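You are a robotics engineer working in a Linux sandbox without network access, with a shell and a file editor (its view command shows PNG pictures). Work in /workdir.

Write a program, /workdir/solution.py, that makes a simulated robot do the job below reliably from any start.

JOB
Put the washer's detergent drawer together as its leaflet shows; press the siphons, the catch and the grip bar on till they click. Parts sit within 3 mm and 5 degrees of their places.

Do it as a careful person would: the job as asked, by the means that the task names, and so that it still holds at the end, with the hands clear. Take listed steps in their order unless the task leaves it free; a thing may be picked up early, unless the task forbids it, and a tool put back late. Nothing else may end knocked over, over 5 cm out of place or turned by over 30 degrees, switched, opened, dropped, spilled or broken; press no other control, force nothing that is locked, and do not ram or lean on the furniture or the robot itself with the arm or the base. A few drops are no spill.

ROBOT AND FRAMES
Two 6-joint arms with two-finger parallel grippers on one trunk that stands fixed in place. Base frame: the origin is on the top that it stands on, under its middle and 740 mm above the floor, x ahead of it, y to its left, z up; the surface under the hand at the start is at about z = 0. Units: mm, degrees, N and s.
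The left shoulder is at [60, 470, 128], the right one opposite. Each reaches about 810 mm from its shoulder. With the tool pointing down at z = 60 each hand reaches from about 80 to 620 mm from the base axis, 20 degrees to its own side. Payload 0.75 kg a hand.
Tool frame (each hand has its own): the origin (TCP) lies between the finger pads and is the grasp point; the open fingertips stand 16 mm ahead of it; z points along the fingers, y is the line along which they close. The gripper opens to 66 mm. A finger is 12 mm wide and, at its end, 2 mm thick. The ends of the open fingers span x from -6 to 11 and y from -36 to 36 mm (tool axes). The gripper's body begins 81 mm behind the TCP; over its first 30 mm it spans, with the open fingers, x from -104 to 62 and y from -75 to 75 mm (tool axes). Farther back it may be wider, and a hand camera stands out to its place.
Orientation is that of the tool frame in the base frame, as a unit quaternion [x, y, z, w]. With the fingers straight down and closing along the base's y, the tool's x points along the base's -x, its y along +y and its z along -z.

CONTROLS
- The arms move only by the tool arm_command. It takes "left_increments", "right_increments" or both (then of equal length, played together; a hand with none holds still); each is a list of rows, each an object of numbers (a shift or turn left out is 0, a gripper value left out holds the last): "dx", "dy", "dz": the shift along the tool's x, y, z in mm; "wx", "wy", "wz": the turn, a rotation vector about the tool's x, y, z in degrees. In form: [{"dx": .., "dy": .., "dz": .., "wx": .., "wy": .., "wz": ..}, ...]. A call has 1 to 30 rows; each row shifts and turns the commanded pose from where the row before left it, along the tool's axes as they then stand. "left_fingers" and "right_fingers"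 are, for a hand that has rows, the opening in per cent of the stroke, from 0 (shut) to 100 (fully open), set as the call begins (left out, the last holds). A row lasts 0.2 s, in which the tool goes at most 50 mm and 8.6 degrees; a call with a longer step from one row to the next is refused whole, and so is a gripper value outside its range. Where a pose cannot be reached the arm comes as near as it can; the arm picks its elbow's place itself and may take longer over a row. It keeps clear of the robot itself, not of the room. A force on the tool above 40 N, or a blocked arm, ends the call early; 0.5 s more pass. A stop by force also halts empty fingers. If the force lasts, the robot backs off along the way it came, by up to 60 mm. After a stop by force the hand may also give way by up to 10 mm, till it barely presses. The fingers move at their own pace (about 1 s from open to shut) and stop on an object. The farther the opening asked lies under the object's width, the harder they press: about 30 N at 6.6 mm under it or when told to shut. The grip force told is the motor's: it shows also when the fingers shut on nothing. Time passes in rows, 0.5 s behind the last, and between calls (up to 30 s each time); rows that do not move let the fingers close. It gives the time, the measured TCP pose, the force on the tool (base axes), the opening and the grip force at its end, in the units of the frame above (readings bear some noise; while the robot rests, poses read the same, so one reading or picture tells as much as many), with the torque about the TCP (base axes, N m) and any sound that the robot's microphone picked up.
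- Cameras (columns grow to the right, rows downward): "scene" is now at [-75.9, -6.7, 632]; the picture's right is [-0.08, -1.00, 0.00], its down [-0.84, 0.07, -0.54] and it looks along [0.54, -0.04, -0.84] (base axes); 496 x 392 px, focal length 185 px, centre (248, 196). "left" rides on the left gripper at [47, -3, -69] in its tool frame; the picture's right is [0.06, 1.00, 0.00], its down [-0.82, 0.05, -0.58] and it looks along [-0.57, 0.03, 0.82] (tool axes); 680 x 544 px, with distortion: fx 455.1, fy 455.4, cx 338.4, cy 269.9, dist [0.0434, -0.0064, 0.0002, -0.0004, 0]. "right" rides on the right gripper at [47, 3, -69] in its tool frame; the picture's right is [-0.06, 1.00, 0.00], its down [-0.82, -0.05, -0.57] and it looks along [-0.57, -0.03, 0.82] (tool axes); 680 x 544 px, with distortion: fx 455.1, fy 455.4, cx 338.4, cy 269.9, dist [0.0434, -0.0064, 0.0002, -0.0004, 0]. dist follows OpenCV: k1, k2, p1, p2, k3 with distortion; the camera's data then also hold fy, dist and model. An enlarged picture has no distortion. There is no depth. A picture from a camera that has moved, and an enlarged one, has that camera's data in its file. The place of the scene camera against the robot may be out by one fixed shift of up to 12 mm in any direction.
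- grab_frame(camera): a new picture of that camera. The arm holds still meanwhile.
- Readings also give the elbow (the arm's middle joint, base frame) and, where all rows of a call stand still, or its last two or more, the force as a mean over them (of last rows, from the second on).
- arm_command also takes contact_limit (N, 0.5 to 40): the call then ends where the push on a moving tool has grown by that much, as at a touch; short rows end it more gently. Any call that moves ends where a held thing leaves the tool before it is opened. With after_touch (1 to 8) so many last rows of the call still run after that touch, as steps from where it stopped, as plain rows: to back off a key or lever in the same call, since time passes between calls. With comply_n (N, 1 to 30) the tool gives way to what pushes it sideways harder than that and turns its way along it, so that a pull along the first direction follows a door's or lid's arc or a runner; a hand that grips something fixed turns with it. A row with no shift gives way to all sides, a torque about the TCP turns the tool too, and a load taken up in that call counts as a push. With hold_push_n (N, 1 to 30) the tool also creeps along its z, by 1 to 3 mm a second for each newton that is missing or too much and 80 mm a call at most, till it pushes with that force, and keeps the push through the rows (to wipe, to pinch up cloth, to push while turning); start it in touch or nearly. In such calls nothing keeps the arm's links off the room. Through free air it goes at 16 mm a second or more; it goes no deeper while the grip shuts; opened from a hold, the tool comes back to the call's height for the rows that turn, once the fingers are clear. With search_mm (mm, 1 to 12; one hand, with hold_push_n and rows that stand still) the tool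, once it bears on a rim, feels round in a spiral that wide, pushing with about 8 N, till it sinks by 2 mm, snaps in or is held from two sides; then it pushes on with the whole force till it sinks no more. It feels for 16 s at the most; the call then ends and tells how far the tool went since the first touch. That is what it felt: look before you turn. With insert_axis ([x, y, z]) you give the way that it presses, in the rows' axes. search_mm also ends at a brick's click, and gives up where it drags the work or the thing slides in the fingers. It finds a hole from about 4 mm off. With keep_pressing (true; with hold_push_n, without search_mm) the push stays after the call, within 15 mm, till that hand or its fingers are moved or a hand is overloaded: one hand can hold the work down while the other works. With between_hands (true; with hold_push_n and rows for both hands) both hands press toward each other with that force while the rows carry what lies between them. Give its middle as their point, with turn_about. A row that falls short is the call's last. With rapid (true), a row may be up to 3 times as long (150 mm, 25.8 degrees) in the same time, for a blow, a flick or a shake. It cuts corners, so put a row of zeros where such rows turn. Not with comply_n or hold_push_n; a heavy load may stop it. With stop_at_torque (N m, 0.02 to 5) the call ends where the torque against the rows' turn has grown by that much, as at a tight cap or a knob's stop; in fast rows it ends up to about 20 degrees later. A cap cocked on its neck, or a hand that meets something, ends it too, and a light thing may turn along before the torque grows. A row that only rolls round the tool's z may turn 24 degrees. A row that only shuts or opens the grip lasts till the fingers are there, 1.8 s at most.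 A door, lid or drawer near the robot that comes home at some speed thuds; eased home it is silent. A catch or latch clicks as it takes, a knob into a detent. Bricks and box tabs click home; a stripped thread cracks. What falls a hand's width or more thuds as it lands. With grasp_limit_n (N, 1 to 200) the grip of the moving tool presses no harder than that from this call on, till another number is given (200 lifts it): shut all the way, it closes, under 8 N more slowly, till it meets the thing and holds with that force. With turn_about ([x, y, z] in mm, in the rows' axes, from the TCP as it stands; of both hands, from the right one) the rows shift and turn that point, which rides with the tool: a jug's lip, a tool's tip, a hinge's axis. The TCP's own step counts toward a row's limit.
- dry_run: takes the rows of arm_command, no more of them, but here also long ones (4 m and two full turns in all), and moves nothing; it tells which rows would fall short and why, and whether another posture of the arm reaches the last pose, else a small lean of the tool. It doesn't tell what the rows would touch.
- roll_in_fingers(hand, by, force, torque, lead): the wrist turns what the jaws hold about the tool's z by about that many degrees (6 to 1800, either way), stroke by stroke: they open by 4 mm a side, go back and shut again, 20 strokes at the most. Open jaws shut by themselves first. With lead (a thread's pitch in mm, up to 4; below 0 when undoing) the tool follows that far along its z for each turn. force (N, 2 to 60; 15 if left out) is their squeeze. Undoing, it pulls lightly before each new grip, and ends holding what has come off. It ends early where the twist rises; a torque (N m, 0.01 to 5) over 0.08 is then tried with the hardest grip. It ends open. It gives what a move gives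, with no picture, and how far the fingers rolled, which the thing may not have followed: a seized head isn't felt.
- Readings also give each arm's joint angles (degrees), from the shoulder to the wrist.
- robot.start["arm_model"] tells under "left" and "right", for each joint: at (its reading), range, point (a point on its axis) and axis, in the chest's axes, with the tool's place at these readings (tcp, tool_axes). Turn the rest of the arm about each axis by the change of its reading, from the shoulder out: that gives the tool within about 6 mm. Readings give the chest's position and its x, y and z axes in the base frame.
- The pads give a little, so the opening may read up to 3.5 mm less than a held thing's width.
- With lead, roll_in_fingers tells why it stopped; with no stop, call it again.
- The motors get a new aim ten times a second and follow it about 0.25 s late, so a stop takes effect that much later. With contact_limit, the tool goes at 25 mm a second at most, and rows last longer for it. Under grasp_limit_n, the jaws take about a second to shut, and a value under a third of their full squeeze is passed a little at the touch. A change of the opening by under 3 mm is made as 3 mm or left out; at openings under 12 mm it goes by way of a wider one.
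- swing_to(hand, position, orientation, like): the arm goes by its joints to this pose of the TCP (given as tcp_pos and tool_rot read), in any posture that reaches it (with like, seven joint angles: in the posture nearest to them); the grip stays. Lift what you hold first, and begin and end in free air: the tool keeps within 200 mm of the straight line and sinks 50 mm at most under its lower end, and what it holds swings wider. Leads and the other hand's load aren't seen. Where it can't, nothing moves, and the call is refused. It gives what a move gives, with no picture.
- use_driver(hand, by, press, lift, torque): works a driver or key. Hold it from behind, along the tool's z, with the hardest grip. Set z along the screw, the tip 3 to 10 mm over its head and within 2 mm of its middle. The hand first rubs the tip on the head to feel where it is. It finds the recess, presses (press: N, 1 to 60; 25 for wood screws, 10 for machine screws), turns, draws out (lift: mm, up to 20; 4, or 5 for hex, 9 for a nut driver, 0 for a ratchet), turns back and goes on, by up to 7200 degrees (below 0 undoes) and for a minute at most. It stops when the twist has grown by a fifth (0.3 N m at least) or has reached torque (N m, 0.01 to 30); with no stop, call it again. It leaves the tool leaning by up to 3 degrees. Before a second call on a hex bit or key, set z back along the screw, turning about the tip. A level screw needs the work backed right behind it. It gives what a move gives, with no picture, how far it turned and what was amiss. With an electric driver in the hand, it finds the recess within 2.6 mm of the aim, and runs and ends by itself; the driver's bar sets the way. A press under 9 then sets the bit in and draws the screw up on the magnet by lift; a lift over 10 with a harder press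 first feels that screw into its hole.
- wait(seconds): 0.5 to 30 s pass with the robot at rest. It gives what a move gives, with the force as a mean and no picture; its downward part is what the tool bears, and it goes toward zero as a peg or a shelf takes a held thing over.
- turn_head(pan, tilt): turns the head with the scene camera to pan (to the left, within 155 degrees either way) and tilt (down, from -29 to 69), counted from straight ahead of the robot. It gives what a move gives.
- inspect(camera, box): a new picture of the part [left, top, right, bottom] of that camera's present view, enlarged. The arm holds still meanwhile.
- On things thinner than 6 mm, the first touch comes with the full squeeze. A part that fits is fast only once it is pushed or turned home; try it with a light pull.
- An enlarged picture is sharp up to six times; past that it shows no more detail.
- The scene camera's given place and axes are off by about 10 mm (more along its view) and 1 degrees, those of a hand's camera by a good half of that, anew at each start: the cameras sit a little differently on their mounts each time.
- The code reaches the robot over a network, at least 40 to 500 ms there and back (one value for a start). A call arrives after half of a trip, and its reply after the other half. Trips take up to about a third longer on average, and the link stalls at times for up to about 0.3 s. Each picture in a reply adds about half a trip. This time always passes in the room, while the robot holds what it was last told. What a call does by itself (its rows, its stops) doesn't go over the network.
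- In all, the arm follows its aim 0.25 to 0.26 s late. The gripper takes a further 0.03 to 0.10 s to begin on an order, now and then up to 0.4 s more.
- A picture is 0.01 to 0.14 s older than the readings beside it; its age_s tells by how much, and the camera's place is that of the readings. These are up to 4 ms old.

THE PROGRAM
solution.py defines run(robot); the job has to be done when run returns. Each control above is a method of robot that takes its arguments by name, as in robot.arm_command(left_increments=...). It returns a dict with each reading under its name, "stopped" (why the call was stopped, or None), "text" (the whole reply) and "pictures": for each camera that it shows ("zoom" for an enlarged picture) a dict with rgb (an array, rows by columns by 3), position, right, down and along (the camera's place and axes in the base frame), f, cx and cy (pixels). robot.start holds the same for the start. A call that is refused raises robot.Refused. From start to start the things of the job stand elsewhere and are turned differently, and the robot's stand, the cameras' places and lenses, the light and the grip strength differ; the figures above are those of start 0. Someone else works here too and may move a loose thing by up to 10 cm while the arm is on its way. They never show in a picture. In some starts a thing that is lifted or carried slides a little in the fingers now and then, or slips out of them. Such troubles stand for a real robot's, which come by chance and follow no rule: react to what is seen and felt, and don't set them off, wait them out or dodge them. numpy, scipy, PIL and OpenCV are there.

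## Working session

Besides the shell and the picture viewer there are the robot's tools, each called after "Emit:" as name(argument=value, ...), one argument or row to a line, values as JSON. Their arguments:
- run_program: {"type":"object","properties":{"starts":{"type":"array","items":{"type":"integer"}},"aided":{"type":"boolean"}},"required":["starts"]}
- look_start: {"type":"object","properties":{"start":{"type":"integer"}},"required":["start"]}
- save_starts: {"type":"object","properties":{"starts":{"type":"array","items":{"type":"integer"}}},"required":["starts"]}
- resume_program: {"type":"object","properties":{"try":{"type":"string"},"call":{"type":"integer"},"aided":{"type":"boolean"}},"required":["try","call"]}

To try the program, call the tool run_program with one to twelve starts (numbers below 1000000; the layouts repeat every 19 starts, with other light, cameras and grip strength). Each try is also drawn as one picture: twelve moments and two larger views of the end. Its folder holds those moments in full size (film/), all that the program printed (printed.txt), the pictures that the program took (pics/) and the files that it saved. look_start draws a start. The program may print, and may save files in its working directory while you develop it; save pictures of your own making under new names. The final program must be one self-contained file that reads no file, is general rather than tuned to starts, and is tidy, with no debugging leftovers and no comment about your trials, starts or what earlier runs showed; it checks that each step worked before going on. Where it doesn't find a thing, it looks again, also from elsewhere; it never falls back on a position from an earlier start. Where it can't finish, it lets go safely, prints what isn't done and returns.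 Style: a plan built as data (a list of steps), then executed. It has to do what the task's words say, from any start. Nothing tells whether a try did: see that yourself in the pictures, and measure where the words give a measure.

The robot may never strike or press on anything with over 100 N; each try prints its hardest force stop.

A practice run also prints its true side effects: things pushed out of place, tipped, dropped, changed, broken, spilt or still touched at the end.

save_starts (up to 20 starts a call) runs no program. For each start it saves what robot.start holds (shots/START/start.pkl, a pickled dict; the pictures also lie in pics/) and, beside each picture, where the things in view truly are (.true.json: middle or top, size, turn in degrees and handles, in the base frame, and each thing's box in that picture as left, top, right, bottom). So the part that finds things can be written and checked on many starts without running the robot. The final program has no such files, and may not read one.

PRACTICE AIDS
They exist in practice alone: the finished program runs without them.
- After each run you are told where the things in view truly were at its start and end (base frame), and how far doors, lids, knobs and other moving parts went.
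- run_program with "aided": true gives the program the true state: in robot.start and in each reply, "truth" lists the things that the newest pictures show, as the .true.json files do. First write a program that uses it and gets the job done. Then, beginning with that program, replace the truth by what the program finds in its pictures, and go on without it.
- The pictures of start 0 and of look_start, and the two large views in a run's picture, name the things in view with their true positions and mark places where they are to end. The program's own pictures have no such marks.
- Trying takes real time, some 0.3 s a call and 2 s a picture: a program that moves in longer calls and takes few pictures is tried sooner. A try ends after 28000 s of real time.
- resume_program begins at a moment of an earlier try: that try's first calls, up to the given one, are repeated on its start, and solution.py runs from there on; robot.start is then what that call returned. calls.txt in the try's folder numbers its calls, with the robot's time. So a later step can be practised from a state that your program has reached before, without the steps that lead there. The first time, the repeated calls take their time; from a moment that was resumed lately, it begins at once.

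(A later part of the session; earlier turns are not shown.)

```bash
cd /workdir; cat dev/c_vision.py
```

```text
# ---------------------------------------------------------------- pictures and model fitting

# Each colour's hue (degrees), its half range, and its least saturation out of and in glare, after white balance.
HUES = {"blue": (212, 25, 0.30, 0.30), "green": (107, 32, 0.31, 0.17), "orange": (19.5, 12.5, 0.50, 0.40),
        "brown": (16.5, 12.5, 0.17, 0.17), "yellow": (50, 10, 0.56, 0.54)}
# The brightness from which on a pale colour counts, and how bluish it may look.
GREYS = {"white": (70, 90, 0.02), "grey": (25, 45, 0.1)}
DIRECTIONS = 8
WORK_AREA = ((-330, 300), (-580, 580))


def ramp(value, low, high):
    return np.clip((value - low) / (high - low), 0, 1)


def in_front(corners, near=20.0):
    """Points that span the piece of a convex body, in a camera's frame, that lies before the camera."""
    ahead, behind = corners[corners[:, 2] >= near], corners[corners[:, 2] < near][:, None]
    if not len(behind):
        return ahead
    cuts = ahead + (behind - ahead) * (ahead[:, 2:] - near) / (ahead - behind)[..., 2:]
    return np.r_[ahead, cuts.reshape(-1, 3)]


@dataclass(eq=False)
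class Thing:
    """Something on the table; its pose is in the world frame, and None while it is not found."""
    name: str
    shape: Shape
    colour: str = None
    pose: np.ndarray = None

    @property
    def middle(self):
        return apply(self.pose, self.shape.middle)


class View:
    """One undistorted picture, with the pose of its camera in the world frame."""

    def __init__(self, picture, pose, screens, balance):
        self.rgb = np.ascontiguousarray(picture["rgb"])
        self.f = float(picture["f"])
        self.centre = np.array([picture["cx"], picture["cy"]]) - 0.5
        self.size = np.array(self.rgb.shape[1::-1])
        self.pose = self.told = pose
        self.screens = screens
        self.balance = np.float32(balance)
        self.score = 1.0
        self.cache = {}

    @cached_property
    def smooth(self):
        return cv2.GaussianBlur(self.rgb.astype(np.float32), (0, 0), 1.0) * self.balance

    @property
    def middle(self):
        return self.pose[:3, 3]

    def forget(self):
        """Frees the memory of all that was worked out from the picture."""
        self.cache = {}
        for name in ("smooth", "contrast", "off_table"):
            self.__dict__.pop(name, None)

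    def project(self, points):
        local = apply(inv(self.pose), points)
        depth = np.maximum(local[..., 2], 1.0)
        return self.centre + self.f * local[..., :2] / depth[..., None], depth

    def inside(self, pixels, border=4):
        return ((pixels > border) & (pixels < self.size - 1 - border)).all(-1)

    def ground(self, pixel, height):
        """Where the ray through a pixel meets a level plane."""
        ray = self.pose[:3, :3] @ np.r_[(np.asarray(pixel) - self.centre) / self.f, 1]
        return self.middle + ray * (height - self.middle[2]) / min(ray[2], -1e-3)

    def tint(self, colour, glare=False):
        """How much each pixel looks like that colour, from 0 to 1."""
        if (colour, glare) not in self.cache:
            hue, saturation, value = cv2.split(cv2.cvtColor(self.smooth, cv2.COLOR_RGB2HSV))
            if colour in HUES:
                middle, half, *leasts = HUES[colour]
                away = np.abs((hue - middle + 180) % 360 - 180)
                like = ramp(away - half, 3, -3) * ramp(saturation - leasts[glare], -0.06, 0.06)
                like *= ramp(value, 6, 14)
            else:
                dark, light, bluish = GREYS[colour]
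                woody = (0.12 * ramp(value, 170, 120) + 0.2 * ramp(value, 100, 35)) * ramp(hue, 100, 70)
                glow = woody + bluish * ramp(np.abs(hue - 208), 40, 20)
                like = ramp(saturation - glow, 0.18, 0.11) * ramp(value, dark, light)
            self.cache[colour, glare] = like.astype(np.float32)
        return self.cache[colour, glare]

    @cached_property
    def contrast(self):
        """How sharply the brightness changes at each pixel, from 0 to 1."""
        level = np.log(self.smooth.mean(2) + 20)
        across, down = (cv2.Sobel(level, cv2.CV_32F, *order, scale=1 / 8) for order in ((1, 0), (0, 1)))
        return ramp(np.hypot(across, down), 0.025, 0.07)

    @cached_property
    def off_table(self):
        """The pixels that show something beyond the work area."""
        mask = np.ones(self.size[::-1], np.uint8)
        grid = np.stack(np.meshgrid(*(np.linspace(*span, 40) for span in WORK_AREA), [0, 60]), -1).reshape(-1, 3)
        pixels, depth = self.project(grid)
        hull = cv2.convexHull(pixels[depth > 40].astype(np.int32))
        return cv2.fillConvexPoly(mask, hull, 0)

    def ridges(self, shrink):
        """Edge strength for each direction, in a picture shrunk by a whole factor."""
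        if shrink not in self.cache:
            small = cv2.resize(self.smooth, None, fx=1 / shrink, fy=1 / shrink, interpolation=cv2.INTER_AREA)
            across, down = (cv2.Sobel(small, cv2.CV_32F, *order, scale=1 / 8) for order in ((1, 0), (0, 1)))
            xx, yy, xy = (across * across).mean(2), (down * down).mean(2), (across * down).mean(2)
            power = xx + yy
            strength = power / (power + 16) * np.sqrt(power / cv2.dilate(power + 1e-3, np.ones((3, 3))))
            twice = np.arctan2(2 * xy, xx - yy)
            maps = []
            for angle in np.arange(DIRECTIONS) * 2 * np.pi / DIRECTIONS:
                layer = (strength * np.maximum(np.cos(twice - angle), 0) ** 2).astype(np.float32)
                maps.append(cv2.GaussianBlur(layer, (0, 0), 0.7) - 0.5 * cv2.blur(layer, (11, 11)))
            self.cache[shrink] = np.array(maps)
        return self.cache[shrink]

    def hidden(self, points, things):
        """Which world points lie behind the robot or one of these things."""
        hidden = np.zeros(len(points), bool)
        local = apply(inv(self.pose), points)
        for screen in self.screens:
            hidden |= screen.hides(local)
        for thing in things:
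            back = inv(thing.pose)
            eye, open_ = apply(back, self.middle), np.flatnonzero(~hidden)
            own = apply(back, points[open_])
            near = thing.shape.bounds.hides(own, eye, 1.0)
            hidden[open_[near]] = thing.shape.hides(own[near], eye, 0.6)
        return hidden

    def samples(self, thing, others, step=6.0, most=900):
        """Rows of point, tangent and outward normal, in the thing's frame, along its visible edges."""
        eye = apply(inv(thing.pose), self.middle)
        points, rounding, tangents, outward = thing.shape.edges(eye)
        pixels, depth = self.project(apply(thing.pose, points))
        keep = np.flatnonzero(self.inside(pixels) & (depth > 20))
        if len(keep):
            stride = max(step * np.median(depth[keep]) / self.f / thing.shape.spacing, len(keep) / most, 1)
            keep = keep[np.arange(0, len(keep) - 0.5, stride).astype(int)]
            keep = keep[~thing.shape.hides(points[keep], eye)]
            keep = keep[~self.hidden(apply(thing.pose, points[keep]), [o for o in others if o is not thing])]
        return np.stack([points + rounding, tangents, outward], 1)[keep]

    def normals(self, pose, samples):
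        """Pixels of edge samples, the normals there (outward on an outline) and how well they show."""
        points = apply(pose, samples[:, 0])
        pixels, depth = self.project(points)
        along, out = (self.project(points + 0.1 * samples[:, i] @ pose[:3, :3].T)[0] - pixels for i in (1, 2))
        normals = unit(along)[:, ::-1] * [1, -1]
        normals[(normals * out).sum(1) < 0] *= -1
        return pixels, normals, ramp(np.linalg.norm(along, axis=1) * depth / (0.1 * self.f), 0.2, 0.4)

    def match(self, thing, samples, reach):
        """For each sample: its normal, how far off the likeliest edge lies along it, and its strength."""
        pixels, normals, shown = self.normals(thing.pose, samples)
        steps = np.arange(-int(reach) - 3, int(reach) + 4)
        line = (pixels[:, None] + steps[:, None] * normals[:, None]).astype(np.float32)
        sideways = (2.5 * normals[:, None, ::-1] * [1, -1]).astype(np.float32)
        profile = sum(cv2.remap(self.smooth, line + side * sideways, None, cv2.INTER_LINEAR,
                                borderMode=cv2.BORDER_REPLICATE) for side in (-1, 0, 1)) / 3
        slope = np.sqrt(((profile[:, 3:-1] - profile[:, 1:-3]) ** 2).mean(2)) / 2
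        before, middle, after = slope[:, :-2], slope[:, 1:-1], slope[:, 2:]
        strength = middle ** 2 / (middle ** 2 + 2.5 ** 2) * ((middle >= before) & (middle > after))
        rim, offsets = np.abs(samples[:, 2]).sum(1) > 0, steps[3:-3]
        likely = np.exp(-0.5 * (offsets / (0.6 * reach)) ** 2)
        if thing.colour in {*HUES, *GREYS}:
            tint = cv2.remap(self.tint(thing.colour, glare=True), line, None, cv2.INTER_LINEAR)
            inner, outer = np.maximum(tint[:, :-6], tint[:, 1:-5]), tint[:, 6:]
            own = np.where(rim[:, None], inner, np.minimum(inner, outer))
            strength, likely = strength * (0.1 + 0.9 * own), likely * (1 - 0.5 * outer * rim[:, None])
        best = (strength * likely).argmax(1)
        index = np.arange(len(best)), best
        curve = np.minimum(before[index] - 2 * middle[index] + after[index], -1e-6)
        offset = offsets[best] + np.clip(0.5 * (before[index] - after[index]) / curve, -0.5, 0.5)
        return normals, offset, strength[index] * shown, np.where(rim, 1.0, 0.5) * shown

    def gradient(self, points, normals):
        """How many pixels along its normal each point moves for a millimetre along the world's axes."""
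        local = apply(inv(self.pose), points)
        rows = np.c_[normals, -(normals * local[:, :2]).sum(1) / local[:, 2]] * self.f / local[:, 2:]
        return rows @ self.pose[:3, :3].T, float(np.median(self.f / local[:, 2]))

    def silhouette(self, shape, pose, scale=1.0, corner=(0, 0), size=None):
        """The mask of a shape in the picture, or in a scaled cut from it."""
        size = self.size if size is None else size
        mask = np.zeros((int(size[1]), int(size[0])), np.uint8)
        for hull in map(in_front, np.split(apply(inv(self.pose) @ pose, shape.corners), shape.splits)):
            if len(hull):
                pixels = (self.centre + self.f * hull[:, :2] / hull[:, 2:] - corner + 0.5) * scale - 0.5
                cv2.fillConvexPoly(mask, cv2.convexHull((pixels * 8).round().astype(np.int32)), 1, shift=3)
        return mask

    def robot_mask(self):
        if "robot" not in self.cache:
            grid = np.stack(np.meshgrid(*(np.arange(2, side, 4) for side in self.size)), -1)
            rays = np.c_[(grid.reshape(-1, 2) - self.centre) / self.f, np.ones(grid.size // 2)]
            mask = np.any([screen.hides(rays * 900) for screen in self.screens], 0).reshape(grid.shape[:2])
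            mask = cv2.dilate(mask.astype(np.uint8), np.ones((3, 3)))
            self.cache["robot"] = cv2.resize(mask, tuple(self.size.tolist()), interpolation=cv2.INTER_NEAREST)
        return self.cache["robot"]


def doubt(shift, turn):
    """The covariance of a pose that is known to so many mm and degrees."""
    return np.diag(np.r_[np.broadcast_to(shift, 3), np.broadcast_to(turn, 3)].astype(float) ** 2)


@dataclass
class Fit:
    """The share of each (view, thing)'s edges that the picture bears out, and what doubt is left."""
    support: dict
    counts: dict
    covariance: dict

    def score(self, *members):
        pairs = [pair for pair in self.support if all(member in pair for member in members)]
        return sum(self.support[p] * self.counts[p] for p in pairs) / (sum(self.counts[p] for p in pairs) + 8)


def expectations(priors, slots, riders):
    """The normal equations that draw each item toward its expected pose."""
    matrix, vector = np.zeros((6 * len(slots),) * 2), np.zeros(6 * len(slots))
    for item, (expected, covariance) in priors.items():
        rows = np.eye(len(vector))[slots[item]]
        if item in riders:
            expected = riders[item].pose @ expected
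            rows[:, slots[riders[item]]] = -carried(riders[item].middle, item.middle)
        weighted = rows.T @ np.linalg.inv(covariance)
        matrix += weighted @ rows
        vector += weighted @ twist_between(item.pose, expected, item.middle)
    return matrix, vector


def fit(pairs, priors, others, reaches=(8, 6, 4, 3, 2.5), riders=()):
    """Moves the views and things in `priors` (each with its expected pose and covariance) till the
    edges of the (view, thing) pairs lie on those in the pictures. `others` may hide them.
    `riders` maps a thing to the view or thing in whose frame its expected pose is given."""
    slots = {item: slice(6 * i, 6 * i + 6) for i, item in enumerate(priors)}
    samples, result = {}, Fit({}, {}, {})
    for round_, reach in enumerate(reaches):
        blocks = []
        for view, thing in pairs:
            if round_ % 3 == 0:
                samples[view, thing] = view.samples(thing, others, 6 if round_ else 8)
            found = samples[view, thing]
            if len(found) < 4:
                continue
            normals, offset, strength, worth = view.match(thing, found, reach)
            points = apply(thing.pose, found[:, 0])
            gradient, scale = view.gradient(points, normals)
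            rows = np.zeros((len(found), 6 * len(priors)))
            for item, sign in ((thing, 1), (view, -1)):
                if item in slots:
                    rows[:, slots[item]] = sign * np.c_[gradient, np.radians(np.cross(points - item.middle, gradient))]
            noise = float(np.hypot(0.5, 0.12 * scale))
            blocks.append((rows, offset, strength * worth * min(1, 60 / len(found) + 0.1) / noise ** 2, noise))
            hits = np.minimum(1.3 * strength, 1) * np.exp(-0.5 * (offset / (1.6 * noise + 0.4)) ** 2)
            result.support[view, thing] = float(hits @ worth / (worth.sum() + 1e-6))
            result.counts[view, thing] = len(found)
        step, expected = np.zeros(6 * len(priors)), expectations(priors, slots, riders)
        for tighten in (2.5, 3.5, 4.5):
            matrix, vector = expected
            for rows, offset, weight, noise in blocks:
                width = max(reach / tighten, 1.3 * noise)
                weight = weight * min(1, (2 * noise / width) ** 2) / (1 + ((offset - rows @ step) / width) ** 2) ** 1.5
                matrix = matrix + rows.T @ (rows * weight[:, None])
                vector = vector + rows.T @ (weight * offset)
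            step = np.linalg.solve(matrix, vector)
        for item, slot in slots.items():
            item.pose = nudged(item.pose, step[slot], item.middle)
    covariance = np.linalg.inv(matrix)
    result.covariance = {item: covariance[slot, slot] for item, slot in slots.items()}
    return result


def fit_widely(pairs, priors, others, riders, groups):
    """Like `fit`. Where the pictures bear out a group of views and things poorly, it tries again with that
    group shifted to all sides by each of its distances."""
    def attempt(poses):
        for item, pose in poses.items():
            item.pose = pose
        return fit(pairs, priors, others, (5, 4, 3), riders), {item: item.pose for item in priors}

    best, poses = attempt({})
    pairs = list(best.support)
    for group, distances in groups:
        for distance, way in itertools.product(distances, (Y, -Y, X, -X)):
            across = [pair for pair in best.support if (pair[0] in group) != (pair[1] in group)]
            if any(best.support[pair] < 0.6 and best.counts[pair] > 50 for pair in across):
                trial = attempt({item: shifted(pose, distance * way * (item in group)) for item, pose in poses.items()})
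                if trial[0].score() > best.score() + 0.01:
                    best, poses = trial
    for item, pose in poses.items():
        item.pose = pose


def sweep(view, things, others, motions, reach, keep=3):
    """Tries rigid motions of the things, each with all shifts across the picture up to `reach` pixels.
    Returns the best few as (motion, shift in pixels)."""
    shrink = 2 if reach < 50 else 3 if reach < 110 else 4
    half = int(reach / shrink) + 1
    maps = np.pad(view.ridges(shrink), ((0, 0), (half, half), (half, half)))
    windows = np.lib.stride_tricks.sliding_window_view(maps, (2 * half + 1,) * 2, (1, 2))
    found = [view.samples(thing, others, 8, 500) for thing in things]
    world = np.concatenate([np.stack([apply(t.pose, s[:, 0]), s[:, 1] @ t.pose[:3, :3].T, 0 * s[:, 2]], 1)
                            for t, s in zip(things, found)])
    world = world[::1 + len(world) // 350]
    if len(world) < 8:
        return []
    offsets = np.arange(-half, half + 1)
    nearness = 1 - 0.12 * (offsets[:, None] ** 2 + offsets ** 2) / half ** 2
    peaks = []
    for motion in motions:
        pixels, normals, shown = view.normals(motion, world)
        use = view.inside(pixels) & (shown > 0.5)
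        cells = ((pixels[use] + 0.5) / shrink).astype(int)
        bins = (np.arctan2(normals[use, 1], normals[use, 0]) / np.pi * DIRECTIONS).round().astype(int) % DIRECTIONS
        share = 1 / np.sqrt(np.bincount(bins, minlength=DIRECTIONS)[bins] + 5.0)
        score = np.tensordot((share / (share.sum() + 1)).astype(np.float32),
                             windows[bins, cells[:, 1], cells[:, 0]], 1) * nearness
        for _ in range(2):
            row, column = np.unravel_index(score.argmax(), score.shape)
            peaks.append((score[row, column], motion, shrink * np.array([column - half, row - half], float)))
            score[max(row - 2, 0):row + 3, max(column - 2, 0):column + 3] = -1
    peaks.sort(key=lambda peak: -peak[0])
    chosen, seen = [], []
    for _, motion, shift in peaks:
        pixels = view.project(apply(motion, world[::8, 0]))[0] + shift
        if all(np.abs(pixels - other).mean() > 1.2 * shrink for other in seen):
            seen.append(pixels)
            chosen.append((motion, shift))
        if len(chosen) == keep:
            break
    return chosen


def pan(view, point, shift):
    """The turn about the camera that moves a point's image by so many pixels."""
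    pixel = view.project(point)[0]
    start, end = (unit(view.pose[:3, :3] @ np.r_[(p - view.centre) / view.f, 1]) for p in (pixel, pixel + shift))
    return nudged(np.eye(4), np.r_[0, 0, 0, np.degrees(np.cross(start, end))], view.middle)


def place_camera(view, landmarks, others, covariance, slides=(np.eye(4),)):
    """Finds a camera's pose from the landmarks in its picture, given the doubt about it and the motions
    that they may have made. Returns the fit."""
    expected = view.pose
    shift, turn = (float(np.sqrt(np.linalg.eigvalsh(part)[-1])) for part in (covariance[:3, :3], covariance[3:, 3:]))
    aim = view.ground(view.size / 2, 30)
    axis = unit(aim - view.middle)
    steps = int(turn / 0.6)
    motions = [nudged(slide, np.r_[0, 0, 0, axis * roll], aim)
               for roll in np.linspace(-2 * turn, 2 * turn, 2 * steps + 1) * (steps > 0) for slide in slides]
    reach = min(170, 2 * view.f * (np.radians(turn) + shift / norm(aim - view.middle)) + 6)
    starts = [inv(pan(view, aim, pixels) @ motion) @ expected
              for motion, pixels in sweep(view, landmarks, others, motions, reach, 2 + int(turn) + len(slides) // 4)]
    results = []
    for view.pose in starts or [expected]:
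        result = fit([(view, thing) for thing in landmarks], {view: (expected, covariance)}, others,
                     (14, 10, 8, 6, 4, 3, 2.5) if turn > 1.5 else (8, 6, 4, 3))
        results.append((result, view.pose))
    result, view.pose = max(results, key=lambda entry: entry[0].score(view))
    return result
```

```bash
cd /workdir; cat dev/d_arm.py dev/e_arm.py
```

```text
# ---------------------------------------------------------------- the robot's build

JOINT_LOW = np.array([-70.0, -60, 7, -170, 13, -170])
JOINT_HIGH = np.array([125.0, 66, 155, 170, 121, 170])
UPPER_ARM, FOREARM, HAND, CROOK = float(np.hypot(300, 60)), 300.0, 200.0, float(np.degrees(np.arctan2(60, 300)))
SIDES = {"left": -1, "right": 1}
TIP, PADS = np.array([3.0, 0.0, 16.0]), np.array([3.0, 0.0, 8.0])


def finger_corners(gap, side):
    """The eight corners of a finger in the tool frame: its tip first, then its root."""
    inner = gap / 2 + 0.15
    tip = [(x, y, z) for x, z in ((-1.95, 16.25), (7.95, 15.75)) for y in (inner, inner + 1.4)]
    root = [(x, y, -44) for x in (-22.1, 21.7) for y in (inner + 5.5, inner + 24.9)]
    return np.array(tip + root) * [1, side, 1]


def block(x, y, z):
    return np.array(list(itertools.product(x, y, z)), float)


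def hand_pieces(gap):
    """The hand as convex pieces in the tool frame: the fingers, their roots, rail, motor, bracket, camera."""
    pieces = [finger_corners(gap, side) for side in (-1, 1)]
    pieces += [block((-25, 25), (side * (gap / 2 + 5.5), side * (gap / 2 + 27)), (-82, -44)) for side in (-1, 1)]
    pieces += [block((-30, 30), (-75, 75), (-112, -81)), block((-32, 32), (-30, 30), (-225, -112))]
    for outline_, half in ((((-103, -90), (-118, -122), (-79, -140), (-30, -135), (-30, -112), (-62, -105)), 24),
                           (((52, -70), (63, -87), (49, -97), (30, -92), (38, -79)), 12)):
        pieces.append(np.array([(x, y, z) for x, z in outline_ for y in (-half, half)], float))
    return pieces


def shoulder(hand):
    return np.array([60.0, -470.0 * SIDES[hand], 128.0])


def links(hand, joints):
    """The tool's pose, and a point on each joint's axis and its direction."""
    side = SIDES[hand]
    base = rot_z(side * joints[0])
    forearm = base @ rot_y(joints[1] + joints[2])
    rolled = forearm @ rot_z(side * joints[3])
    tool = rolled @ rot_y(joints[4]) @ rot_z(side * joints[5])
    elbow = shoulder(hand) + UPPER_ARM * (base @ rot_y(joints[1] + CROOK))[:, 2]
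    wrist = elbow + FOREARM * forearm[:, 2]
    points = np.array([shoulder(hand), shoulder(hand), elbow, wrist, wrist, wrist])
    axes = np.array([side * UP, base[:, 1], base[:, 1], side * forearm[:, 2], rolled[:, 1], side * tool[:, 2]])
    return frame(wrist + HAND * tool[:, 2], tool), points, axes


def forward(hand, joints):
    return links(hand, joints)[0]


def jacobian(hand, joints, point=None):
    """Shift of a point on the tool (mm) and turn (degrees) for a degree of each joint."""
    pose, points, axes = links(hand, joints)
    point = pose[:3, 3] if point is None else point
    return np.r_[np.radians(np.cross(axes, point - points)).T, axes.T]


def inverse(hand, poses):
    """For a pose or an array of them: the joint angles with the elbow up, and the reach left to spare."""
    side = SIDES[hand]
    x, y, z = np.moveaxis(poses[..., :3, 3] - HAND * poses[..., :3, 2] - shoulder(hand), -1, 0)
    span = np.sqrt(x ** 2 + y ** 2 + z ** 2)
    spare, span = UPPER_ARM + FOREARM - span, np.clip(span, 20, UPPER_ARM + FOREARM - 0.01)
    heading, lean = np.arctan2(y, x), np.arctan2(np.hypot(x, y), z)
    upper = lean - np.arccos((UPPER_ARM ** 2 + span ** 2 - FOREARM ** 2) / (2 * UPPER_ARM * span))
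    lower = lean + np.arccos((FOREARM ** 2 + span ** 2 - UPPER_ARM ** 2) / (2 * FOREARM * span))
    east, north, up = np.moveaxis(poses[..., :3, :3], (-2, -1), (0, 1))
    out, across = np.cos(heading) * east + np.sin(heading) * north, np.cos(heading) * north - np.sin(heading) * east
    under, along = np.cos(lower) * out - np.sin(lower) * up, np.sin(lower) * out + np.cos(lower) * up
    joints = [side * heading, upper, lower - upper, side * np.arctan2(across[2], under[2]),
              np.arccos(np.clip(along[2], -1, 1)), side * np.arctan2(along[1], -along[0])]
    return np.degrees(np.stack(joints, -1)) + [0, -CROOK, CROOK, 0, 0, 0], spare


def tool_pose(reply, hand):
    return frame(reply[hand + "_tcp_pos"], Rotation.from_quat(reply[hand + "_tool_rot"]).as_matrix())


def camera_pose(picture):
    left, _, right = np.linalg.svd(np.stack([picture["right"], picture["down"], picture["along"]], 1))
    return frame(picture["position"], left @ right)


def finger_outline(gap):
    """The edges of both fingers that stand out in the hand's own camera."""
    fingers = [finger_corners(gap, side) for side in SIGNS]
    edges = [line(corners[a], corners[b]) for corners in fingers for a, b in ((0, 4), (0, 2), (3, 7))]
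    return Shape([box(1, 1, (-300, -299))], marks=edges)


def find_mount(pictures, told, gap):
    """The camera's true pose in the tool frame, from the dark fingers in pictures with different
    backgrounds, and how well the pictures bear it out."""
    mean = np.mean([picture["rgb"] for picture in pictures], 0, np.float32)
    mean /= mean.mean()
    light = ramp(mean.max(2), 0.6, 0.9)
    fingers, view = Thing("fingers", finger_outline(gap), pose=np.eye(4)), View(pictures[0], told, [], 1)
    points, tangents = (np.concatenate(part)[::2] for part in zip(*fingers.shape.marks))
    outward = points - [finger_corners(gap, side).mean(0) for side in np.sign(points[:, 1])]
    normals = view.normals(fingers.pose, np.stack([points, tangents, outward], 1))[1]
    shifts = block(*(np.arange(-span, span + 1, 1.5) for span in (21, 21, 36))) @ told[:3, :3].T
    pixels, soft = view.project(points - shifts[:, None])[0], cv2.blur(light, (13, 13))
    inside, outside = (soft[tuple(np.clip(pixels + 7 * side * normals, 0, view.size - 1).astype(int).T[::-1])].T
                       for side in SIGNS)
    shown = view.inside(pixels, 8)
    pose = shifted(told, shifts[(((outside - inside) * shown).sum(1) / (shown.sum(1) + 10)).argmax()])
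    for rgb, reaches in ((150 * cv2.merge([light] * 3), (14, 10, 8)), (110 * mean, (8, 6, 4, 3))):
        view = View(dict(pictures[0], rgb=rgb), pose, [], 1)
        score, pose = fit([(view, fingers)], {view: (told, doubt(8, 0.5))}, [], reaches).score(view), view.pose
    return pose, score


# ---------------------------------------------------------------- moving an arm

STROKE = 66.0
ROW_KEYS = ("dx", "dy", "dz", "wx", "wy", "wz")
DEAD_BAND = np.array([0.11, 0.85, 0.32, 0.08, 0.14, 0.08])
SAG = np.array([0.0, -1.15, -0.35, 0.0, 0.0, 0.0])
STICKINESS = np.array([0.3, 7.0, 1.2, 0.3, 0.3, 0.1])
STIFFNESS = np.array([1.4, 4.6, 4.3, 0.9, 1.6, 0.35])  # N m a degree
TOUCH, PUSHES = 10, (9, 16, 22, 27, 31, 35, 39)
# How far an arm may differ from its readings: the joints' zeros, the stand's place, the hand's seat.
BUILD_DOUBT = np.r_[1.5, 1.5, 1, 3, 2, 3, 20, 20, 4, 0.7, 0.7, 3, 1.5, 1.5, 1.5, 0.6, 0.6, 0.6]
ARM_SCATTER = doubt(0.9, 0.16)


class Setback(Exception):
    """Something didn't go as planned; the step is taken up afresh."""


@cache
def hand_cloud(gap):
    """Points over the hand in the tool frame, dense at the fingertips, and the radius each stands for."""
    weights = np.array([(a, b, 40 - a - b) for a in range(41) for b in range(41 - a)]) / 40
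    points = np.concatenate([(weights @ piece[ConvexHull(piece).simplices]).reshape(-1, 3)
                             for piece in hand_pieces(gap)])
    size = np.select([points[:, 2] > 0, points[:, 2] > -44], [2.0, 4.5], 14.0)
    keep = np.unique(np.c_[np.floor(points / size[:, None]), size], axis=0, return_index=True)[1]
    return points[keep], 0.6 * (size[keep] - 1.5)


def between_pads(hold, like):
    """A part's pose in the tool frame, slid and swivelled between the pads to be as near as can be to another."""
    return nudged(hold, twist_between(hold, like, PADS) * [1, 0, 1, 0, 1, 0], PADS)


class Arm:
    """One arm. It learns from its camera how its true pose differs from its readings. What it holds, its load,
    has the pose `hold` in the true tool frame, and `grip` in the tool frame as the joints tell it."""

    def __init__(self, robot, hand):
        self.robot, self.hand, self.mate = robot, hand, None
        self.lens = robot.start["pictures"][hand]
        self.told_mount = inv(tool_pose(robot.start, hand)) @ camera_pose(self.lens)
        self.mount, self.stand, self.balance = self.told_mount, np.eye(4), np.ones(3)
        self.errors, self.covariance, self.fixes = np.zeros(18), np.diag(BUILD_DOUBT ** 2), []
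        self.load = self.hold = self.grip = self.held_gap = None
        self.clicked = False
        self.read(robot.start)
        self.aim, self.lag = self.joints, SAG
        self.home = inverse(hand, frame([260, -420 * SIDES[hand], 260], rot_y(180)))[0]

    def read(self, reply):
        self.joints = np.delete(np.array(reply[self.hand + "_joint angles"], float), 2)
        self.joints = self.joints_at(tool_pose(reply, self.hand))
        self.gap, self.force = float(reply[self.hand + "_finger_gap"]), reply[self.hand + "_wrist_force"]
        self.clicked |= any(word in str(reply.get("heard")) for word in ("snap", "click"))
        if self.load:
            self.load.pose = self.tool() @ self.grip

    def note_grip(self, view):
        """Takes in the load's pose, as measured along with this view of the arm's own camera."""
        self.hold = between_pads(self.hold, self.mount @ inv(view.pose) @ self.load.pose)
        self.grip = inv(self.tool()) @ self.load.pose

    def joints_at(self, told):
        """The joint angles, near the present ones, at which the tool reads this pose."""
        joints = self.joints
        for _ in range(2):
            rates = jacobian(self.hand, joints)
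            miss = twist_between(forward(self.hand, joints), told)
            joints = joints + np.linalg.solve(rates.T @ rates + 1e-3 * np.eye(6), rates.T @ miss)
        return joints

    def build(self, errors):
        """The stand's pose in the world, the joints' zeros and the tool's pose on the wrist."""
        return nudged(self.stand, errors[6:12]), errors[:6], frame(errors[12:15], rot(errors[15:]))

    def tool(self, joints=None, errors=None):
        stand, zeros, seat = self.build(self.errors if errors is None else errors)
        return stand @ forward(self.hand, (self.joints if joints is None else joints) + zeros) @ seat

    def reach(self, poses, spare):
        """The joint angles for an array of tool poses, and which of these the arm can take with ease."""
        stand, zeros, seat = self.build(self.errors)
        joints, left = inverse(self.hand, inv(stand) @ poses @ inv(seat))
        joints = joints - zeros
        return joints, ((joints > JOINT_LOW) & (joints < JOINT_HIGH)).all(-1) & (left >= spare)

    def solve(self, pose, spare=15):
        """The joint angles for a tool pose, or None if the arm can't take it with ease."""
        joints, able = self.reach(pose, spare)
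        return joints if able else None

    def angles(self, pose):
        return self.reach(pose, 0)[0]

    def cloud(self, joints, gap):
        """World points over the hand and the links, and the radius each stands for."""
        stand, zeros, _ = self.build(self.errors)
        points, radii = hand_cloud(round(gap))
        root, elbow, wrist = links(self.hand, joints + zeros)[1][1:4]
        bones = np.r_[np.linspace(0.4 * root + 0.6 * elbow, elbow, 6), np.linspace(elbow, wrist, 14)]
        return np.r_[apply(self.tool(joints), points), apply(stand, bones)], np.r_[radii, [48] * len(bones)]

    def hulls(self, joints):
        """The hand, the upper arm and the forearm as convex pieces in the world."""
        stand, zeros, _ = self.build(self.errors)
        bones = apply(stand, links(self.hand, joints + zeros)[1][1:4])
        cube = block(*[(-32, 32)] * 3)
        return [apply(self.tool(joints), piece) for piece in hand_pieces(self.gap)] + [
            np.r_[start + cube, end + cube] for start, end in zip(bones, bones[1:])]

    def sensitivity(self, joints):
        """How the camera's pose changes with each of the errors."""
        camera = self.tool(joints) @ self.mount
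        return np.stack([twist_between(camera, self.tool(joints, self.errors + step) @ self.mount) / 0.1
                         for step in 0.1 * np.eye(18)], 1)

    def camera_doubt(self, joints):
        rates = self.sensitivity(joints)
        return rates @ self.covariance @ rates.T + ARM_SCATTER

    def learn(self, joints, camera, covariance):
        """Takes in that the camera was seen to stand there, and refits the errors to all such fixes."""
        self.fixes.append((joints, camera, np.linalg.inv(covariance + ARM_SCATTER), self.sensitivity(joints)))
        for _ in range(3):
            matrix = np.diag(BUILD_DOUBT ** -2)
            vector = -matrix @ self.errors
            for joints, camera, weight, rates in self.fixes:
                miss = twist_between(self.tool(joints) @ self.mount, camera)
                weight = weight / (1 + miss @ weight @ miss / 30) if len(self.fixes) > 2 else weight
                matrix = matrix + rates.T @ weight @ rates
                vector = vector + rates.T @ weight @ miss
            self.errors = self.errors + np.linalg.solve(matrix, vector)
        self.covariance = np.linalg.inv(matrix)

    def send(self, aims, **options):
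        """Commands these joint angles, one to a row. Returns why the arm didn't get there, or None."""
        rows = []
        while len(rows) < len(aims):
            step = inv(forward(self.hand, ([self.aim] + aims)[len(rows)])) @ forward(self.hand, aims[len(rows)])
            if norm(step[:3, 3]) > 48 or norm(rotvec(step)) > 8.3:
                aims.insert(len(rows), (([self.aim] + aims)[len(rows)] + aims[len(rows)]) / 2)
            else:
                rows.append(dict(zip(ROW_KEYS, map(float, [*step[:3, 3], *rotvec(step)]))))
        for first in range(0, len(rows), 30):
            reply = self.robot.arm_command(**{self.hand + "_increments": rows[first:first + 30]}, **options)
            for arm in (self, self.mate):
                arm.read(reply)
            self.aim = aims[first:first + 30][-1]
            if reply["stopped"] or "out of reach" in reply["text"] or np.abs(self.aim - self.joints).max() > 12:
                self.resume()
                return reply["stopped"] or "short of its aim"
        return None

    def play(self, aims):
        trouble = self.send(aims + aims[-1:] * min(2, -len(aims) % 30))
        if self.load and self.gap < 0.4 * self.held_gap:
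            part, self.load = self.load, None
            raise Setback(f"the {part.name} has slipped out of the fingers")
        if trouble:
            raise Setback(f"the {self.hand} arm was {trouble}")

    def follow(self, path, trust=0.45):
        """Goes along a path of joint angles, aiming far enough ahead to overcome the joints' friction."""
        aims, slack, last = [], np.zeros(6), self.joints
        for joints in path:
            slack, last = np.clip(slack + (joints - last) / 0.3, -1, 1), joints
            aims.append(joints + self.lag + DEAD_BAND * slack)
        self.play(aims)
        self.lag = np.clip(self.lag + trust * np.clip(path[-1] - self.joints, -1.5, 1.5), SAG - 2.5, SAG + 2.5)

    def travel(self, goal):
        """Goes straight by its joints, gently at both ends."""
        start = self.joints
        poses = [forward(self.hand, joints) for joints in np.linspace(start, goal, 7)]
        steps = np.array([twist_between(*pair) for pair in zip(poses, poses[1:])])
        rows = np.maximum(np.linalg.norm(steps[:, :3], axis=1) / 30, np.linalg.norm(steps[:, 3:], axis=1) / 5.3).sum()
        rows *= 1.3 if self.load else 1.0
        stops = np.linspace(start, goal, 2 + int(rows / 26))
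        for first, last in zip(stops, stops[1:]):
            self.follow([first + share * (last - first) for share in eased(rows / (len(stops) - 1) + 1)], trust=0.3)

    def line(self, goal, pace):
        """The joint angles along a straight way of the tool, about `pace` mm to a row."""
        start = self.tool()
        twist = twist_between(start, goal)
        path = [self.solve(blend(start, goal, share), 2)
                for share in eased(max(norm(twist[:3]), 4 * norm(twist[3:])) / pace)]
        if any(joints is None for joints in path):
            raise Setback(f"the way is out of the {self.hand} arm's reach")
        return path

    def glide(self, goal, pace=10.0, trust=0.3):
        self.follow(self.line(goal, pace), trust=trust)

    def fine_step(self, points, shifts):
        """The small change of the joints that shifts these points of the tool so, sparing the sticky joints."""
        stand, zeros, _ = self.build(self.errors)
        tool = self.tool()
        rates = [jacobian(self.hand, self.joints + zeros, point) for point in apply(inv(stand) @ tool, points)]
        rows = np.concatenate([stand[:3, :3] @ rate[:3] * [[1], [1], [0.6]] for rate in rates]) / np.sqrt(len(points))
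        wanted = (shifts * np.array([1, 1, 0.6]) + 0 * points).ravel() / np.sqrt(len(points))
        matrix = rows.T @ rows + 0.2 * rates[0][3:].T @ rates[0][3:] + np.diag(STICKINESS ** 2)
        return np.linalg.solve(matrix, rows.T @ wanted)

    def settle(self, goal, points, across=0.8, down=2.0, tries=4):
        """Corrects the pose till these points of the tool are that near their places. If the hand comes to
        bear on something, it eases off instead."""
        for _ in range(tries):
            if self.force[2] > TOUCH:
                return self.glide(shifted(self.tool(), 2.5 * UP), trust=0)
            miss = apply(goal, points) - apply(self.tool(), points)
            aside, turn = np.linalg.norm(miss[:, :2], axis=1).max(), norm(rotvec(inv(goal) @ self.tool()))
            if aside > 3 or np.abs(miss[:, 2]).max() > 4 or turn > 1.2:
                self.glide(goal)
            elif aside > across or np.abs(miss[:, 2]).max() > down:
                self.follow([self.joints + self.fine_step(points, miss)])
            else:
                break

    def wiggle(self, aside, onward, points, sway):
        """Moves the aim by one small motion of the tool at once and by another one evenly, while these
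        points of the tool sway by the given x and y, a pair to a row. The shoulder's slack is taken up
        first, since the swaying would make it creep upward."""
        tool = self.tool()
        here, start, end = self.angles(np.array([tool, aside @ tool, onward @ aside @ tool]))
        here[1] -= max(0, (self.joints + self.lag + 0.7 * DEAD_BAND - self.aim)[1])
        sway = sway @ np.array([self.fine_step(points, shift) for shift in (X, Y)])
        self.play([self.aim + (start - here) * min(1, row / 3) + (end - start) * row / len(sway) + step
                   for row, step in enumerate(sway, 1)])

    def press(self, point):
        """Aims ever farther past a point of the tool, so that the soft joints press it straight down,
        till there is a click; then lets up."""
        start, last = self.aim, 0
        per_newton = -np.degrees(jacobian(self.hand, self.joints, apply(inv(self.stand), point))[2]) / 1000 / STIFFNESS
        for push in PUSHES:
            heard = self.clicked
            if self.send([start + per_newton * force for force in np.linspace(last, push, 5)[[1, 2, 3, 4, 4, 4]]]):
                return
            note("push", n=push, force=self.force, at=self.load.middle, gap=self.gap)
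            last = push
            if heard or self.clicked and push > 20 or norm(self.force) > 36:
                break
        self.play([start + per_newton * force for force in np.linspace(last, 0, 7)])

    def relax(self):
        """Takes the aim back to where the arm stands, so that it neither presses nor springs."""
        self.follow([self.joints], 0)

    def resume(self):
        """Gives the arm an absolute aim where it stands, so that further steps start from a known pose."""
        self.aim, aim = self.joints, self.joints + self.lag
        pose = forward(self.hand, aim)
        with suppress(self.robot.Refused):
            self.read(self.robot.swing_to(
                hand=self.hand, position=pose[:3, 3].tolist(), like=np.insert(aim, 2, 0).tolist(),
                orientation=Rotation.from_matrix(pose[:3, :3]).as_quat().tolist()))
            self.aim = aim

    def set_gap(self, gap, rows=6):
        self.send([self.aim] * rows, **{self.hand + "_fingers": float(np.clip(100 * gap / STROKE, 0, 100))})


def eased(count):
    """Shares of a way, from row to row, with a gentle start and end."""
    shares = np.linspace(0, 1, int(np.ceil(max(count, 0.5))) + 1)[1:]
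    return shares ** 2 * (3 - 2 * shares)


def swaying(radius, rows, turns=(3.1, 4.2)):
    """Shifts along x and y, from row to row, that sweep a small square and die down."""
    row = np.arange(1, rows + 1)[:, None]
    return radius * np.minimum(np.minimum(row / 2, (rows - row) / 3), 1) * np.sin(2 * np.pi * row * turns / 26)
```

```bash
cd /workdir; cat dev/f_parts.py
```

```text
# ---------------------------------------------------------------- the parts and how to find them

# A grasp with this penalty or more is too weak to fit a part by; it only serves to set the part down anew.
REGRASP_ONLY = 5.0
# How far a fitted part may be off its seat, and the thickness of the walls, whose two edges look alike.
PLAY, WALL = doubt((0.7, 0.5, 0.2), (0.4, 0.4, 0.6)), 3.0
ABOUT_FACE = frame(axes=rot_z(180))


@dataclass(eq=False)
class Part(Thing):
    """A part to be fitted. `ups` are the directions in it that can point up while it rests, `stands` those
    with which it may be set down, `turns` the turns about its z that leave it alike, and `grasps` the
    ways to hold it: the tool's pose in it, the width held and a penalty."""
    ups: list = field(default_factory=list)
    stands: list = field(default_factory=list)
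    turns: tuple = (0, 180)
    grasps: list = field(default_factory=list)
    tried: list = field(default_factory=list)
    sightings: list = field(default_factory=list)
    score: float = 0.0
    last_seen: tuple = (0, 0, 0)
    on_body: np.ndarray = None
    clicked: bool = False

    def lose(self):
        self.pose, self.score, self.sightings = None, 0.0, []


def pinches(point, closing, width, leans, aheads=(6,), penalty=0.0, unleaned=-UP):
    """Grasps round a point that lies `ahead` of the TCP, the fingers leaning about the closing axis."""
    grasps = []
    for lean, flip, ahead in itertools.product(leans, SIGNS, aheads):
        along = rot(closing * lean) @ unleaned
        axes = np.stack([np.cross(closing * flip, along), closing * flip, along], 1)
        grasps.append((frame(point - axes @ [TIP[0], 0, ahead], axes), width, penalty + 0.25 * (ahead - aheads[0])))
    return grasps


def leaning(angle):
    return rot_y(angle) @ UP


def make_parts():
    gentle, steep = range(-40, 41, 10), range(-60, 61, 10)
    by_ribs = [grasp for side in SIGNS for grasp in pinches([-7, 45 * side, 36], Y, 10.1, (-35, -45, -55), (15,), 3)]
    parts = [Part("long divider", long_divider_shape(), "grey", ups=[UP, X, -X], turns=(0,),
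                  grasps=pinches([0, 0, 38], X, 3, gentle) + by_ribs)]
    for name, colour in (("liquid flap", "yellow"), ("short divider", "grey")):
        parts.append(Part(name, plate_shape(), colour, ups=[UP, Y],
                          grasps=pinches([0, 0, 52], Y, 3, steep) + pinches([0, 0, 56], X, 24, steep, (16,), 4)))
    for use, colour, length in (("softener", "blue", 80), ("bleach", "green", 60)):
        parts.append(Part(use + " cup", cup_shape(length), colour, ups=[UP, X, -UP], stands=[UP, X],
                          grasps=pinches([0, length / 2 - 1.5, 51], Y, 3, steep)))
        parts.append(Part(use + " siphon", siphon_shape(), colour, ups=[leaning(80), leaning(110), UP, -UP],
                          stands=[leaning(80)], turns=tuple(range(0, 360, 15)),
                          grasps=pinches([0, 0, 46], Y, 16, range(0, 101, 10), (10, 13))
                          + pinches([0, 0, 22], Y, 17, range(70, 181, 22), (9,), 1)))
    parts.append(Part("release catch", catch_shape(), "orange", ups=[X, Y, UP, -UP], stands=[X, Y, UP],
                      grasps=pinches([0, 0, 18.6], Y, 32, range(0, 101, 10), (8, 11, 14, 17))
                      + pinches([0, 0, 18.6], X, 18, range(0, 101, 10), (8, 11), 0.5)
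                      + pinches([0, 0, 16], Y, 32, range(120, 181, 15), (10, 13), 1)
                      + pinches([0, 0, 6], Y, 23, range(90, 181, 15), (11, 14), 1)
                      + pinches([0, 0, 12], UP, 24, range(0, 151, 30), (11, 14, 17), 1.5, X)))
    grasps, face_up = pinches([0, 0, 60], Y, 14, gentle, (10, 12)), unit(Y - 0.19 * UP)
    for side in SIGNS:
        grasps += pinches([47.25 * side, -13.7, 33], X, 9.5, (45, 60, 75, 90), (11, 13), REGRASP_ONLY)
        for way in SIGNS:
            grasps += pinches([30 * side, -1.2 * way, 72.5], X, 6, way * np.array([40, 50, 62, 75]), (13,), REGRASP_ONLY + 1)
    parts.append(Part("front panel", panel_shape(), "white", ups=[UP, -Y, face_up, Y], stands=[UP, -Y, face_up],
                      turns=(0,), grasps=grasps))
    parts.append(Part("grip bar", bar_shape(), "brown", ups=[UP], stands=[UP], grasps=[
        grasp for x in (0, -14, 14, -28, 28) for grasp in pinches([x, 0, 9.5], Y, 16, gentle, (10, 12, 14), abs(x) / 4.5)]))
    return {part.name: part for part in parts}


def ground_height(points):
    spots = points[..., None, :2]
    over = ((spots > GROUND.boxes[:, :2]) & (spots < GROUND.boxes[:, 3:5])).all(-1)
    return (over * GROUND.boxes[:, 5]).max(-1)


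def resting(shape, up, yaw, spot):
    """The pose of a shape that rests with that direction up and its middle over a spot, tilted if one
    end of it lies on the board's edge."""
    tip = unit(np.cross(up, UP)) if abs(up[2]) < 0.99 else X
    axes = rot_z(yaw) @ rot(tip * angle_between(up, UP))
    point = np.r_[spot[:2], 0] - axes @ shape.middle
    point[2] = ground_height(np.asarray(spot)) - (shape.corners @ axes[2]).min()
    points = apply(frame(point, axes), shape.skin(6))
    depths = ground_height(points) - points[:, 2]
    if depths.max() < 3:
        return frame(point, axes)
    inward = -np.sign(spot[1]) * Y if BOARD_X[0] < spot[0] < BOARD_X[1] else -np.sign(spot[0]) * X
    pivot = min(points[points[:, 2] < points[:, 2].min() + 1], key=lambda foot: foot @ inward)
    slope = min(0.3, (depths / np.maximum((points - pivot) @ inward, 1)).max())
    return nudged(frame(point, axes), np.r_[0, 0, 0, np.degrees(slope) * np.cross(inward, UP)], pivot)


def colour_masks(view, part, known):
    """Where the picture shows the part's colour, and where it can't tell whether the part is there."""
    blind = view.robot_mask() | view.off_table
    for thing in known:
        if thing is not part and thing.colour in ("any", *(GREYS if part.colour in GREYS else [part.colour])):
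            blind |= cv2.dilate(view.silhouette(thing.shape, thing.pose), np.ones((7, 7)))
    mask = (view.tint(part.colour) > 0.5).astype(np.uint8) & (1 - blind)
    return cv2.morphologyEx(mask, cv2.MORPH_OPEN, np.ones((3, 3))), blind


def overlap(view, part, mask, blind):
    """How well the part's silhouette agrees with the patch of its colour, from 0 to 1."""
    own = view.silhouette(part.shape, part.pose)
    whole = own.sum() + 1.0
    around = cv2.dilate(own, np.ones((2 + int(np.sqrt(whole) / 2),) * 2))
    return (own & mask).sum() / max(((own | around & mask) & (1 - blind)).sum(), 0.6 * whole)


def explained(view, part, known):
    """The share of the edges seen inside the part's silhouette that it or a rack accounts for."""
    inner = cv2.erode(view.silhouette(part.shape, part.pose) & (1 - view.robot_mask()), np.ones((7, 7)))
    drawn = np.zeros_like(inner)
    for thing in [part] + [thing for thing in known if thing.name == "board" and part.name in RACKS]:
        pixels = view.project(apply(thing.pose, view.samples(thing, known, 2, 4000)[:, 0]))[0].round().astype(int)
        drawn[np.clip(pixels[:, 1], 0, view.size[1] - 1), np.clip(pixels[:, 0], 0, view.size[0] - 1)] = 1
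    seen, slack = view.contrast * inner, 0.02 * inner.sum() + 1
    return ((seen * cv2.dilate(drawn, np.ones((5, 5)))).sum() + slack) / (seen.sum() + slack)


def guesses(view, part, mask, blind):
    """Resting poses whose silhouettes match a patch of the part's colour, the best first."""
    found, stride = [], 6 if part.shape.radius > 70 else 10
    _, _, stats, centres = cv2.connectedComponentsWithStats(mask)
    for (left, top, width, height, area), centre in zip(stats[1:], centres[1:]):
        spot = view.ground(centre, 25)
        size = view.f * part.shape.radius / norm(spot - view.middle)
        if area < 0.12 * size ** 2 or not all(low < value < high for value, (low, high) in zip(spot, WORK_AREA)):
            continue
        scale, half = 30 / size, 42
        corner = np.array([left, top]) - 1.7 * size
        cut = (int((width + 3.4 * size) * scale), int((height + 3.4 * size) * scale))
        shrink = np.c_[np.eye(2) * scale, (0.5 - corner) * scale - 0.5]
        seen, clear = (cv2.warpAffine(layer.astype(np.float32), shrink, cut) for layer in (mask, 1 - blind))
        for rank, up in enumerate(part.ups):
            for yaw in range(0, 180 if abs(up[2]) > 0.99 and len(part.turns) > 1 else 360, stride):
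                level = apply(resting(part.shape, up, yaw, spot), part.shape.middle)[2]
                pose = resting(part.shape, up, yaw, view.ground(centre, level))
                own = view.silhouette(part.shape, pose, scale, centre - half / scale, (2 * half, 2 * half))
                band = cv2.dilate(own, np.ones((11, 11))) - own
                both, shown, beside = (cv2.matchTemplate(layer, template.astype(np.float32), cv2.TM_CCORR)
                                       for layer, template in ((seen, own), (clear, own), (seen, band)))
                score = both / (np.maximum(shown, 0.7 * own.sum()) + beside + 1)
                cell = np.unravel_index(score.argmax(), score.shape)
                pixel = corner + (np.array(cell[::-1]) + half) / scale
                found.append((score[cell], rank, resting(part.shape, up, yaw, view.ground(pixel, level))))
    return sorted(found, key=lambda guess: 0.02 * guess[1] - guess[0])


def alike(part, first, second, shift, turn):
    """Whether two poses of a part differ by no more than that, its symmetry allowed for."""
    near = norm(apply(first, part.shape.middle) - apply(second, part.shape.middle)) <= shift
    return near and norm(rotvec(inv(first) @ nearest_twin(part, second, first))) <= turn


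def nearest_twin(part, pose, like):
    """Of the poses in which the part looks the same as in this one, the one nearest to another."""
    if len(part.turns) > 2:
        spin = np.cross(like[:3, 2], pose[:3, 2])
        return frame(pose[:3, 3], rot(unit(spin) * angle_between(like[:3, 2], pose[:3, 2])) @ like[:3, :3])
    twins = [pose @ frame(axes=rot_z(turn)) for turn in part.turns]
    return max(twins, key=lambda twin: np.trace(twin[:3, :3].T @ like[:3, :3]))


def refine(views, part, known, covariance, reach=5.0):
    """Fits a loose part to pictures from up to `reach` mm off, and once more on the ground if that sinks it.
    The last picture's camera is the one trusted."""
    pairs, cameras = [(view, part) for view in views], {view: (view.pose, ARM_SCATTER) for view in views[:-1]}
    reach = np.clip(reach * views[-1].f / norm(part.middle - views[-1].middle), 6, 20)
    reaches = reach, 0.7 * reach, 0.5 * reach, 5, 4, 3, 2.5
    result = fit(pairs, {part: (part.pose, covariance), **cameras}, known, reaches)
    sunk = -GROUND.distance(apply(part.pose, part.shape.skin(6))).min()
    if sunk > 1.2:
        part.pose = shifted(part.pose, sunk * UP)
        result = fit(pairs, {part: (part.pose, doubt((5, 5, 0.1), (1, 1, 3))), **cameras}, known, reaches)
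    for view in cameras:
        view.pose = cameras[view][0]
    return result


def best_fit(views, part, known, starts, prior, hops=()):
    """Fits a part to pictures from each of these poses, and then from the best find shifted by each hop.
    Leaves it in the best pose and returns its score."""
    best = 0.0, starts[0]
    for start, hop in [(start, None) for start in starts] + [(None, hop) for hop in hops]:
        part.pose = start if hop is None else shifted(best[1], hop)
        result = fit([(view, part) for view in views], {part: prior}, known, (10, 8, 6, 4, 3, 2.5))
        best = max(best, (result.score(part), part.pose), key=lambda entry: entry[0])
    score, part.pose = best
    return score


def fit_seated(views, part, known, seat):
    """Fits a part that is taken to sit in this seat, within its play, and returns its score."""
    return best_fit(views, part, known, [shifted(seat, x * seat[:3, 0]) for x in (0, -1.2, 1.2)], (seat, PLAY))


def judge(views, part, known, masks):
    """Fits a loose part to pictures, from where it is taken to be, and tells how well they bear it out.
    In the drawer, which hides much of it, only its edges count."""
    result = refine(views, part, known, doubt((8, 8, 3), (5, 5, 12)))
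    edges = min(result.score(view) for view in views)
    body = next(thing for thing in known if thing.name == "drawer body")
    if body.shape.bounds.distance(apply(inv(body.pose), [part.middle]))[0] < 30:
        return edges + 0.06
    patches = np.array([overlap(view, part, *masks[view]) for view in views])
    details = np.array([explained(view, part, known) for view in views]) if len(part.ups) > 1 else patches
    return (0.4 * patches + 0.2 * details).max() + 0.4 * edges


def back_to_front(views, part, known):
    """Whether a part with a front and a back shows more of its edges if it is taken to face the other way."""
    others, lead = [thing for thing in known if thing is not part], 0.0
    for view, (sign, turn) in itertools.product(views * (len(part.turns) == 1), ((-1, np.eye(4)), (1, ABOUT_FACE))):
        probe = Thing("", part.shape, pose=part.pose @ turn)
        result = fit([(view, probe)], {probe: (probe.pose, doubt(1.5, 1))}, others, (5, 4, 3, 2.5))
        lead += sign * sum(result.counts[pair] * (result.support[pair] - 0.4) for pair in result.support)
    return lead > 0


def search(views, part, known, expected=False):
    """Looks for a loose part in the last of these pictures, and where it is expected, and checks each
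    find against all of them. Returns the best score and pose."""
    masks = {view: colour_masks(view, part, known) for view in views}
    before, best, tried = part.pose, (0.0, None), []
    for likeness, rank, pose in [(1, 0, before)] * expected + guesses(views[-1], part, *masks[views[-1]]):
        if len(tried) == 10 or likeness < max(0.45, 0.8 * best[0]):
            break
        if expected and best[0] > 0.5 and not alike(part, pose, before, 40, 180):
            continue
        if not any(alike(part, pose, other, 6, 22) for other in tried):
            tried.append(pose)
            part.pose = pose
            score = judge(views, part, known, masks) - 0.005 * rank
            best = max(best, (score, part.pose), key=lambda entry: entry[0])
    score, part.pose = best
    if score > 0.5 and back_to_front(views, part, known):
        part.pose = part.pose @ ABOUT_FACE
        best = judge(views, part, known, masks), part.pose
    part.pose = before
    return best
```

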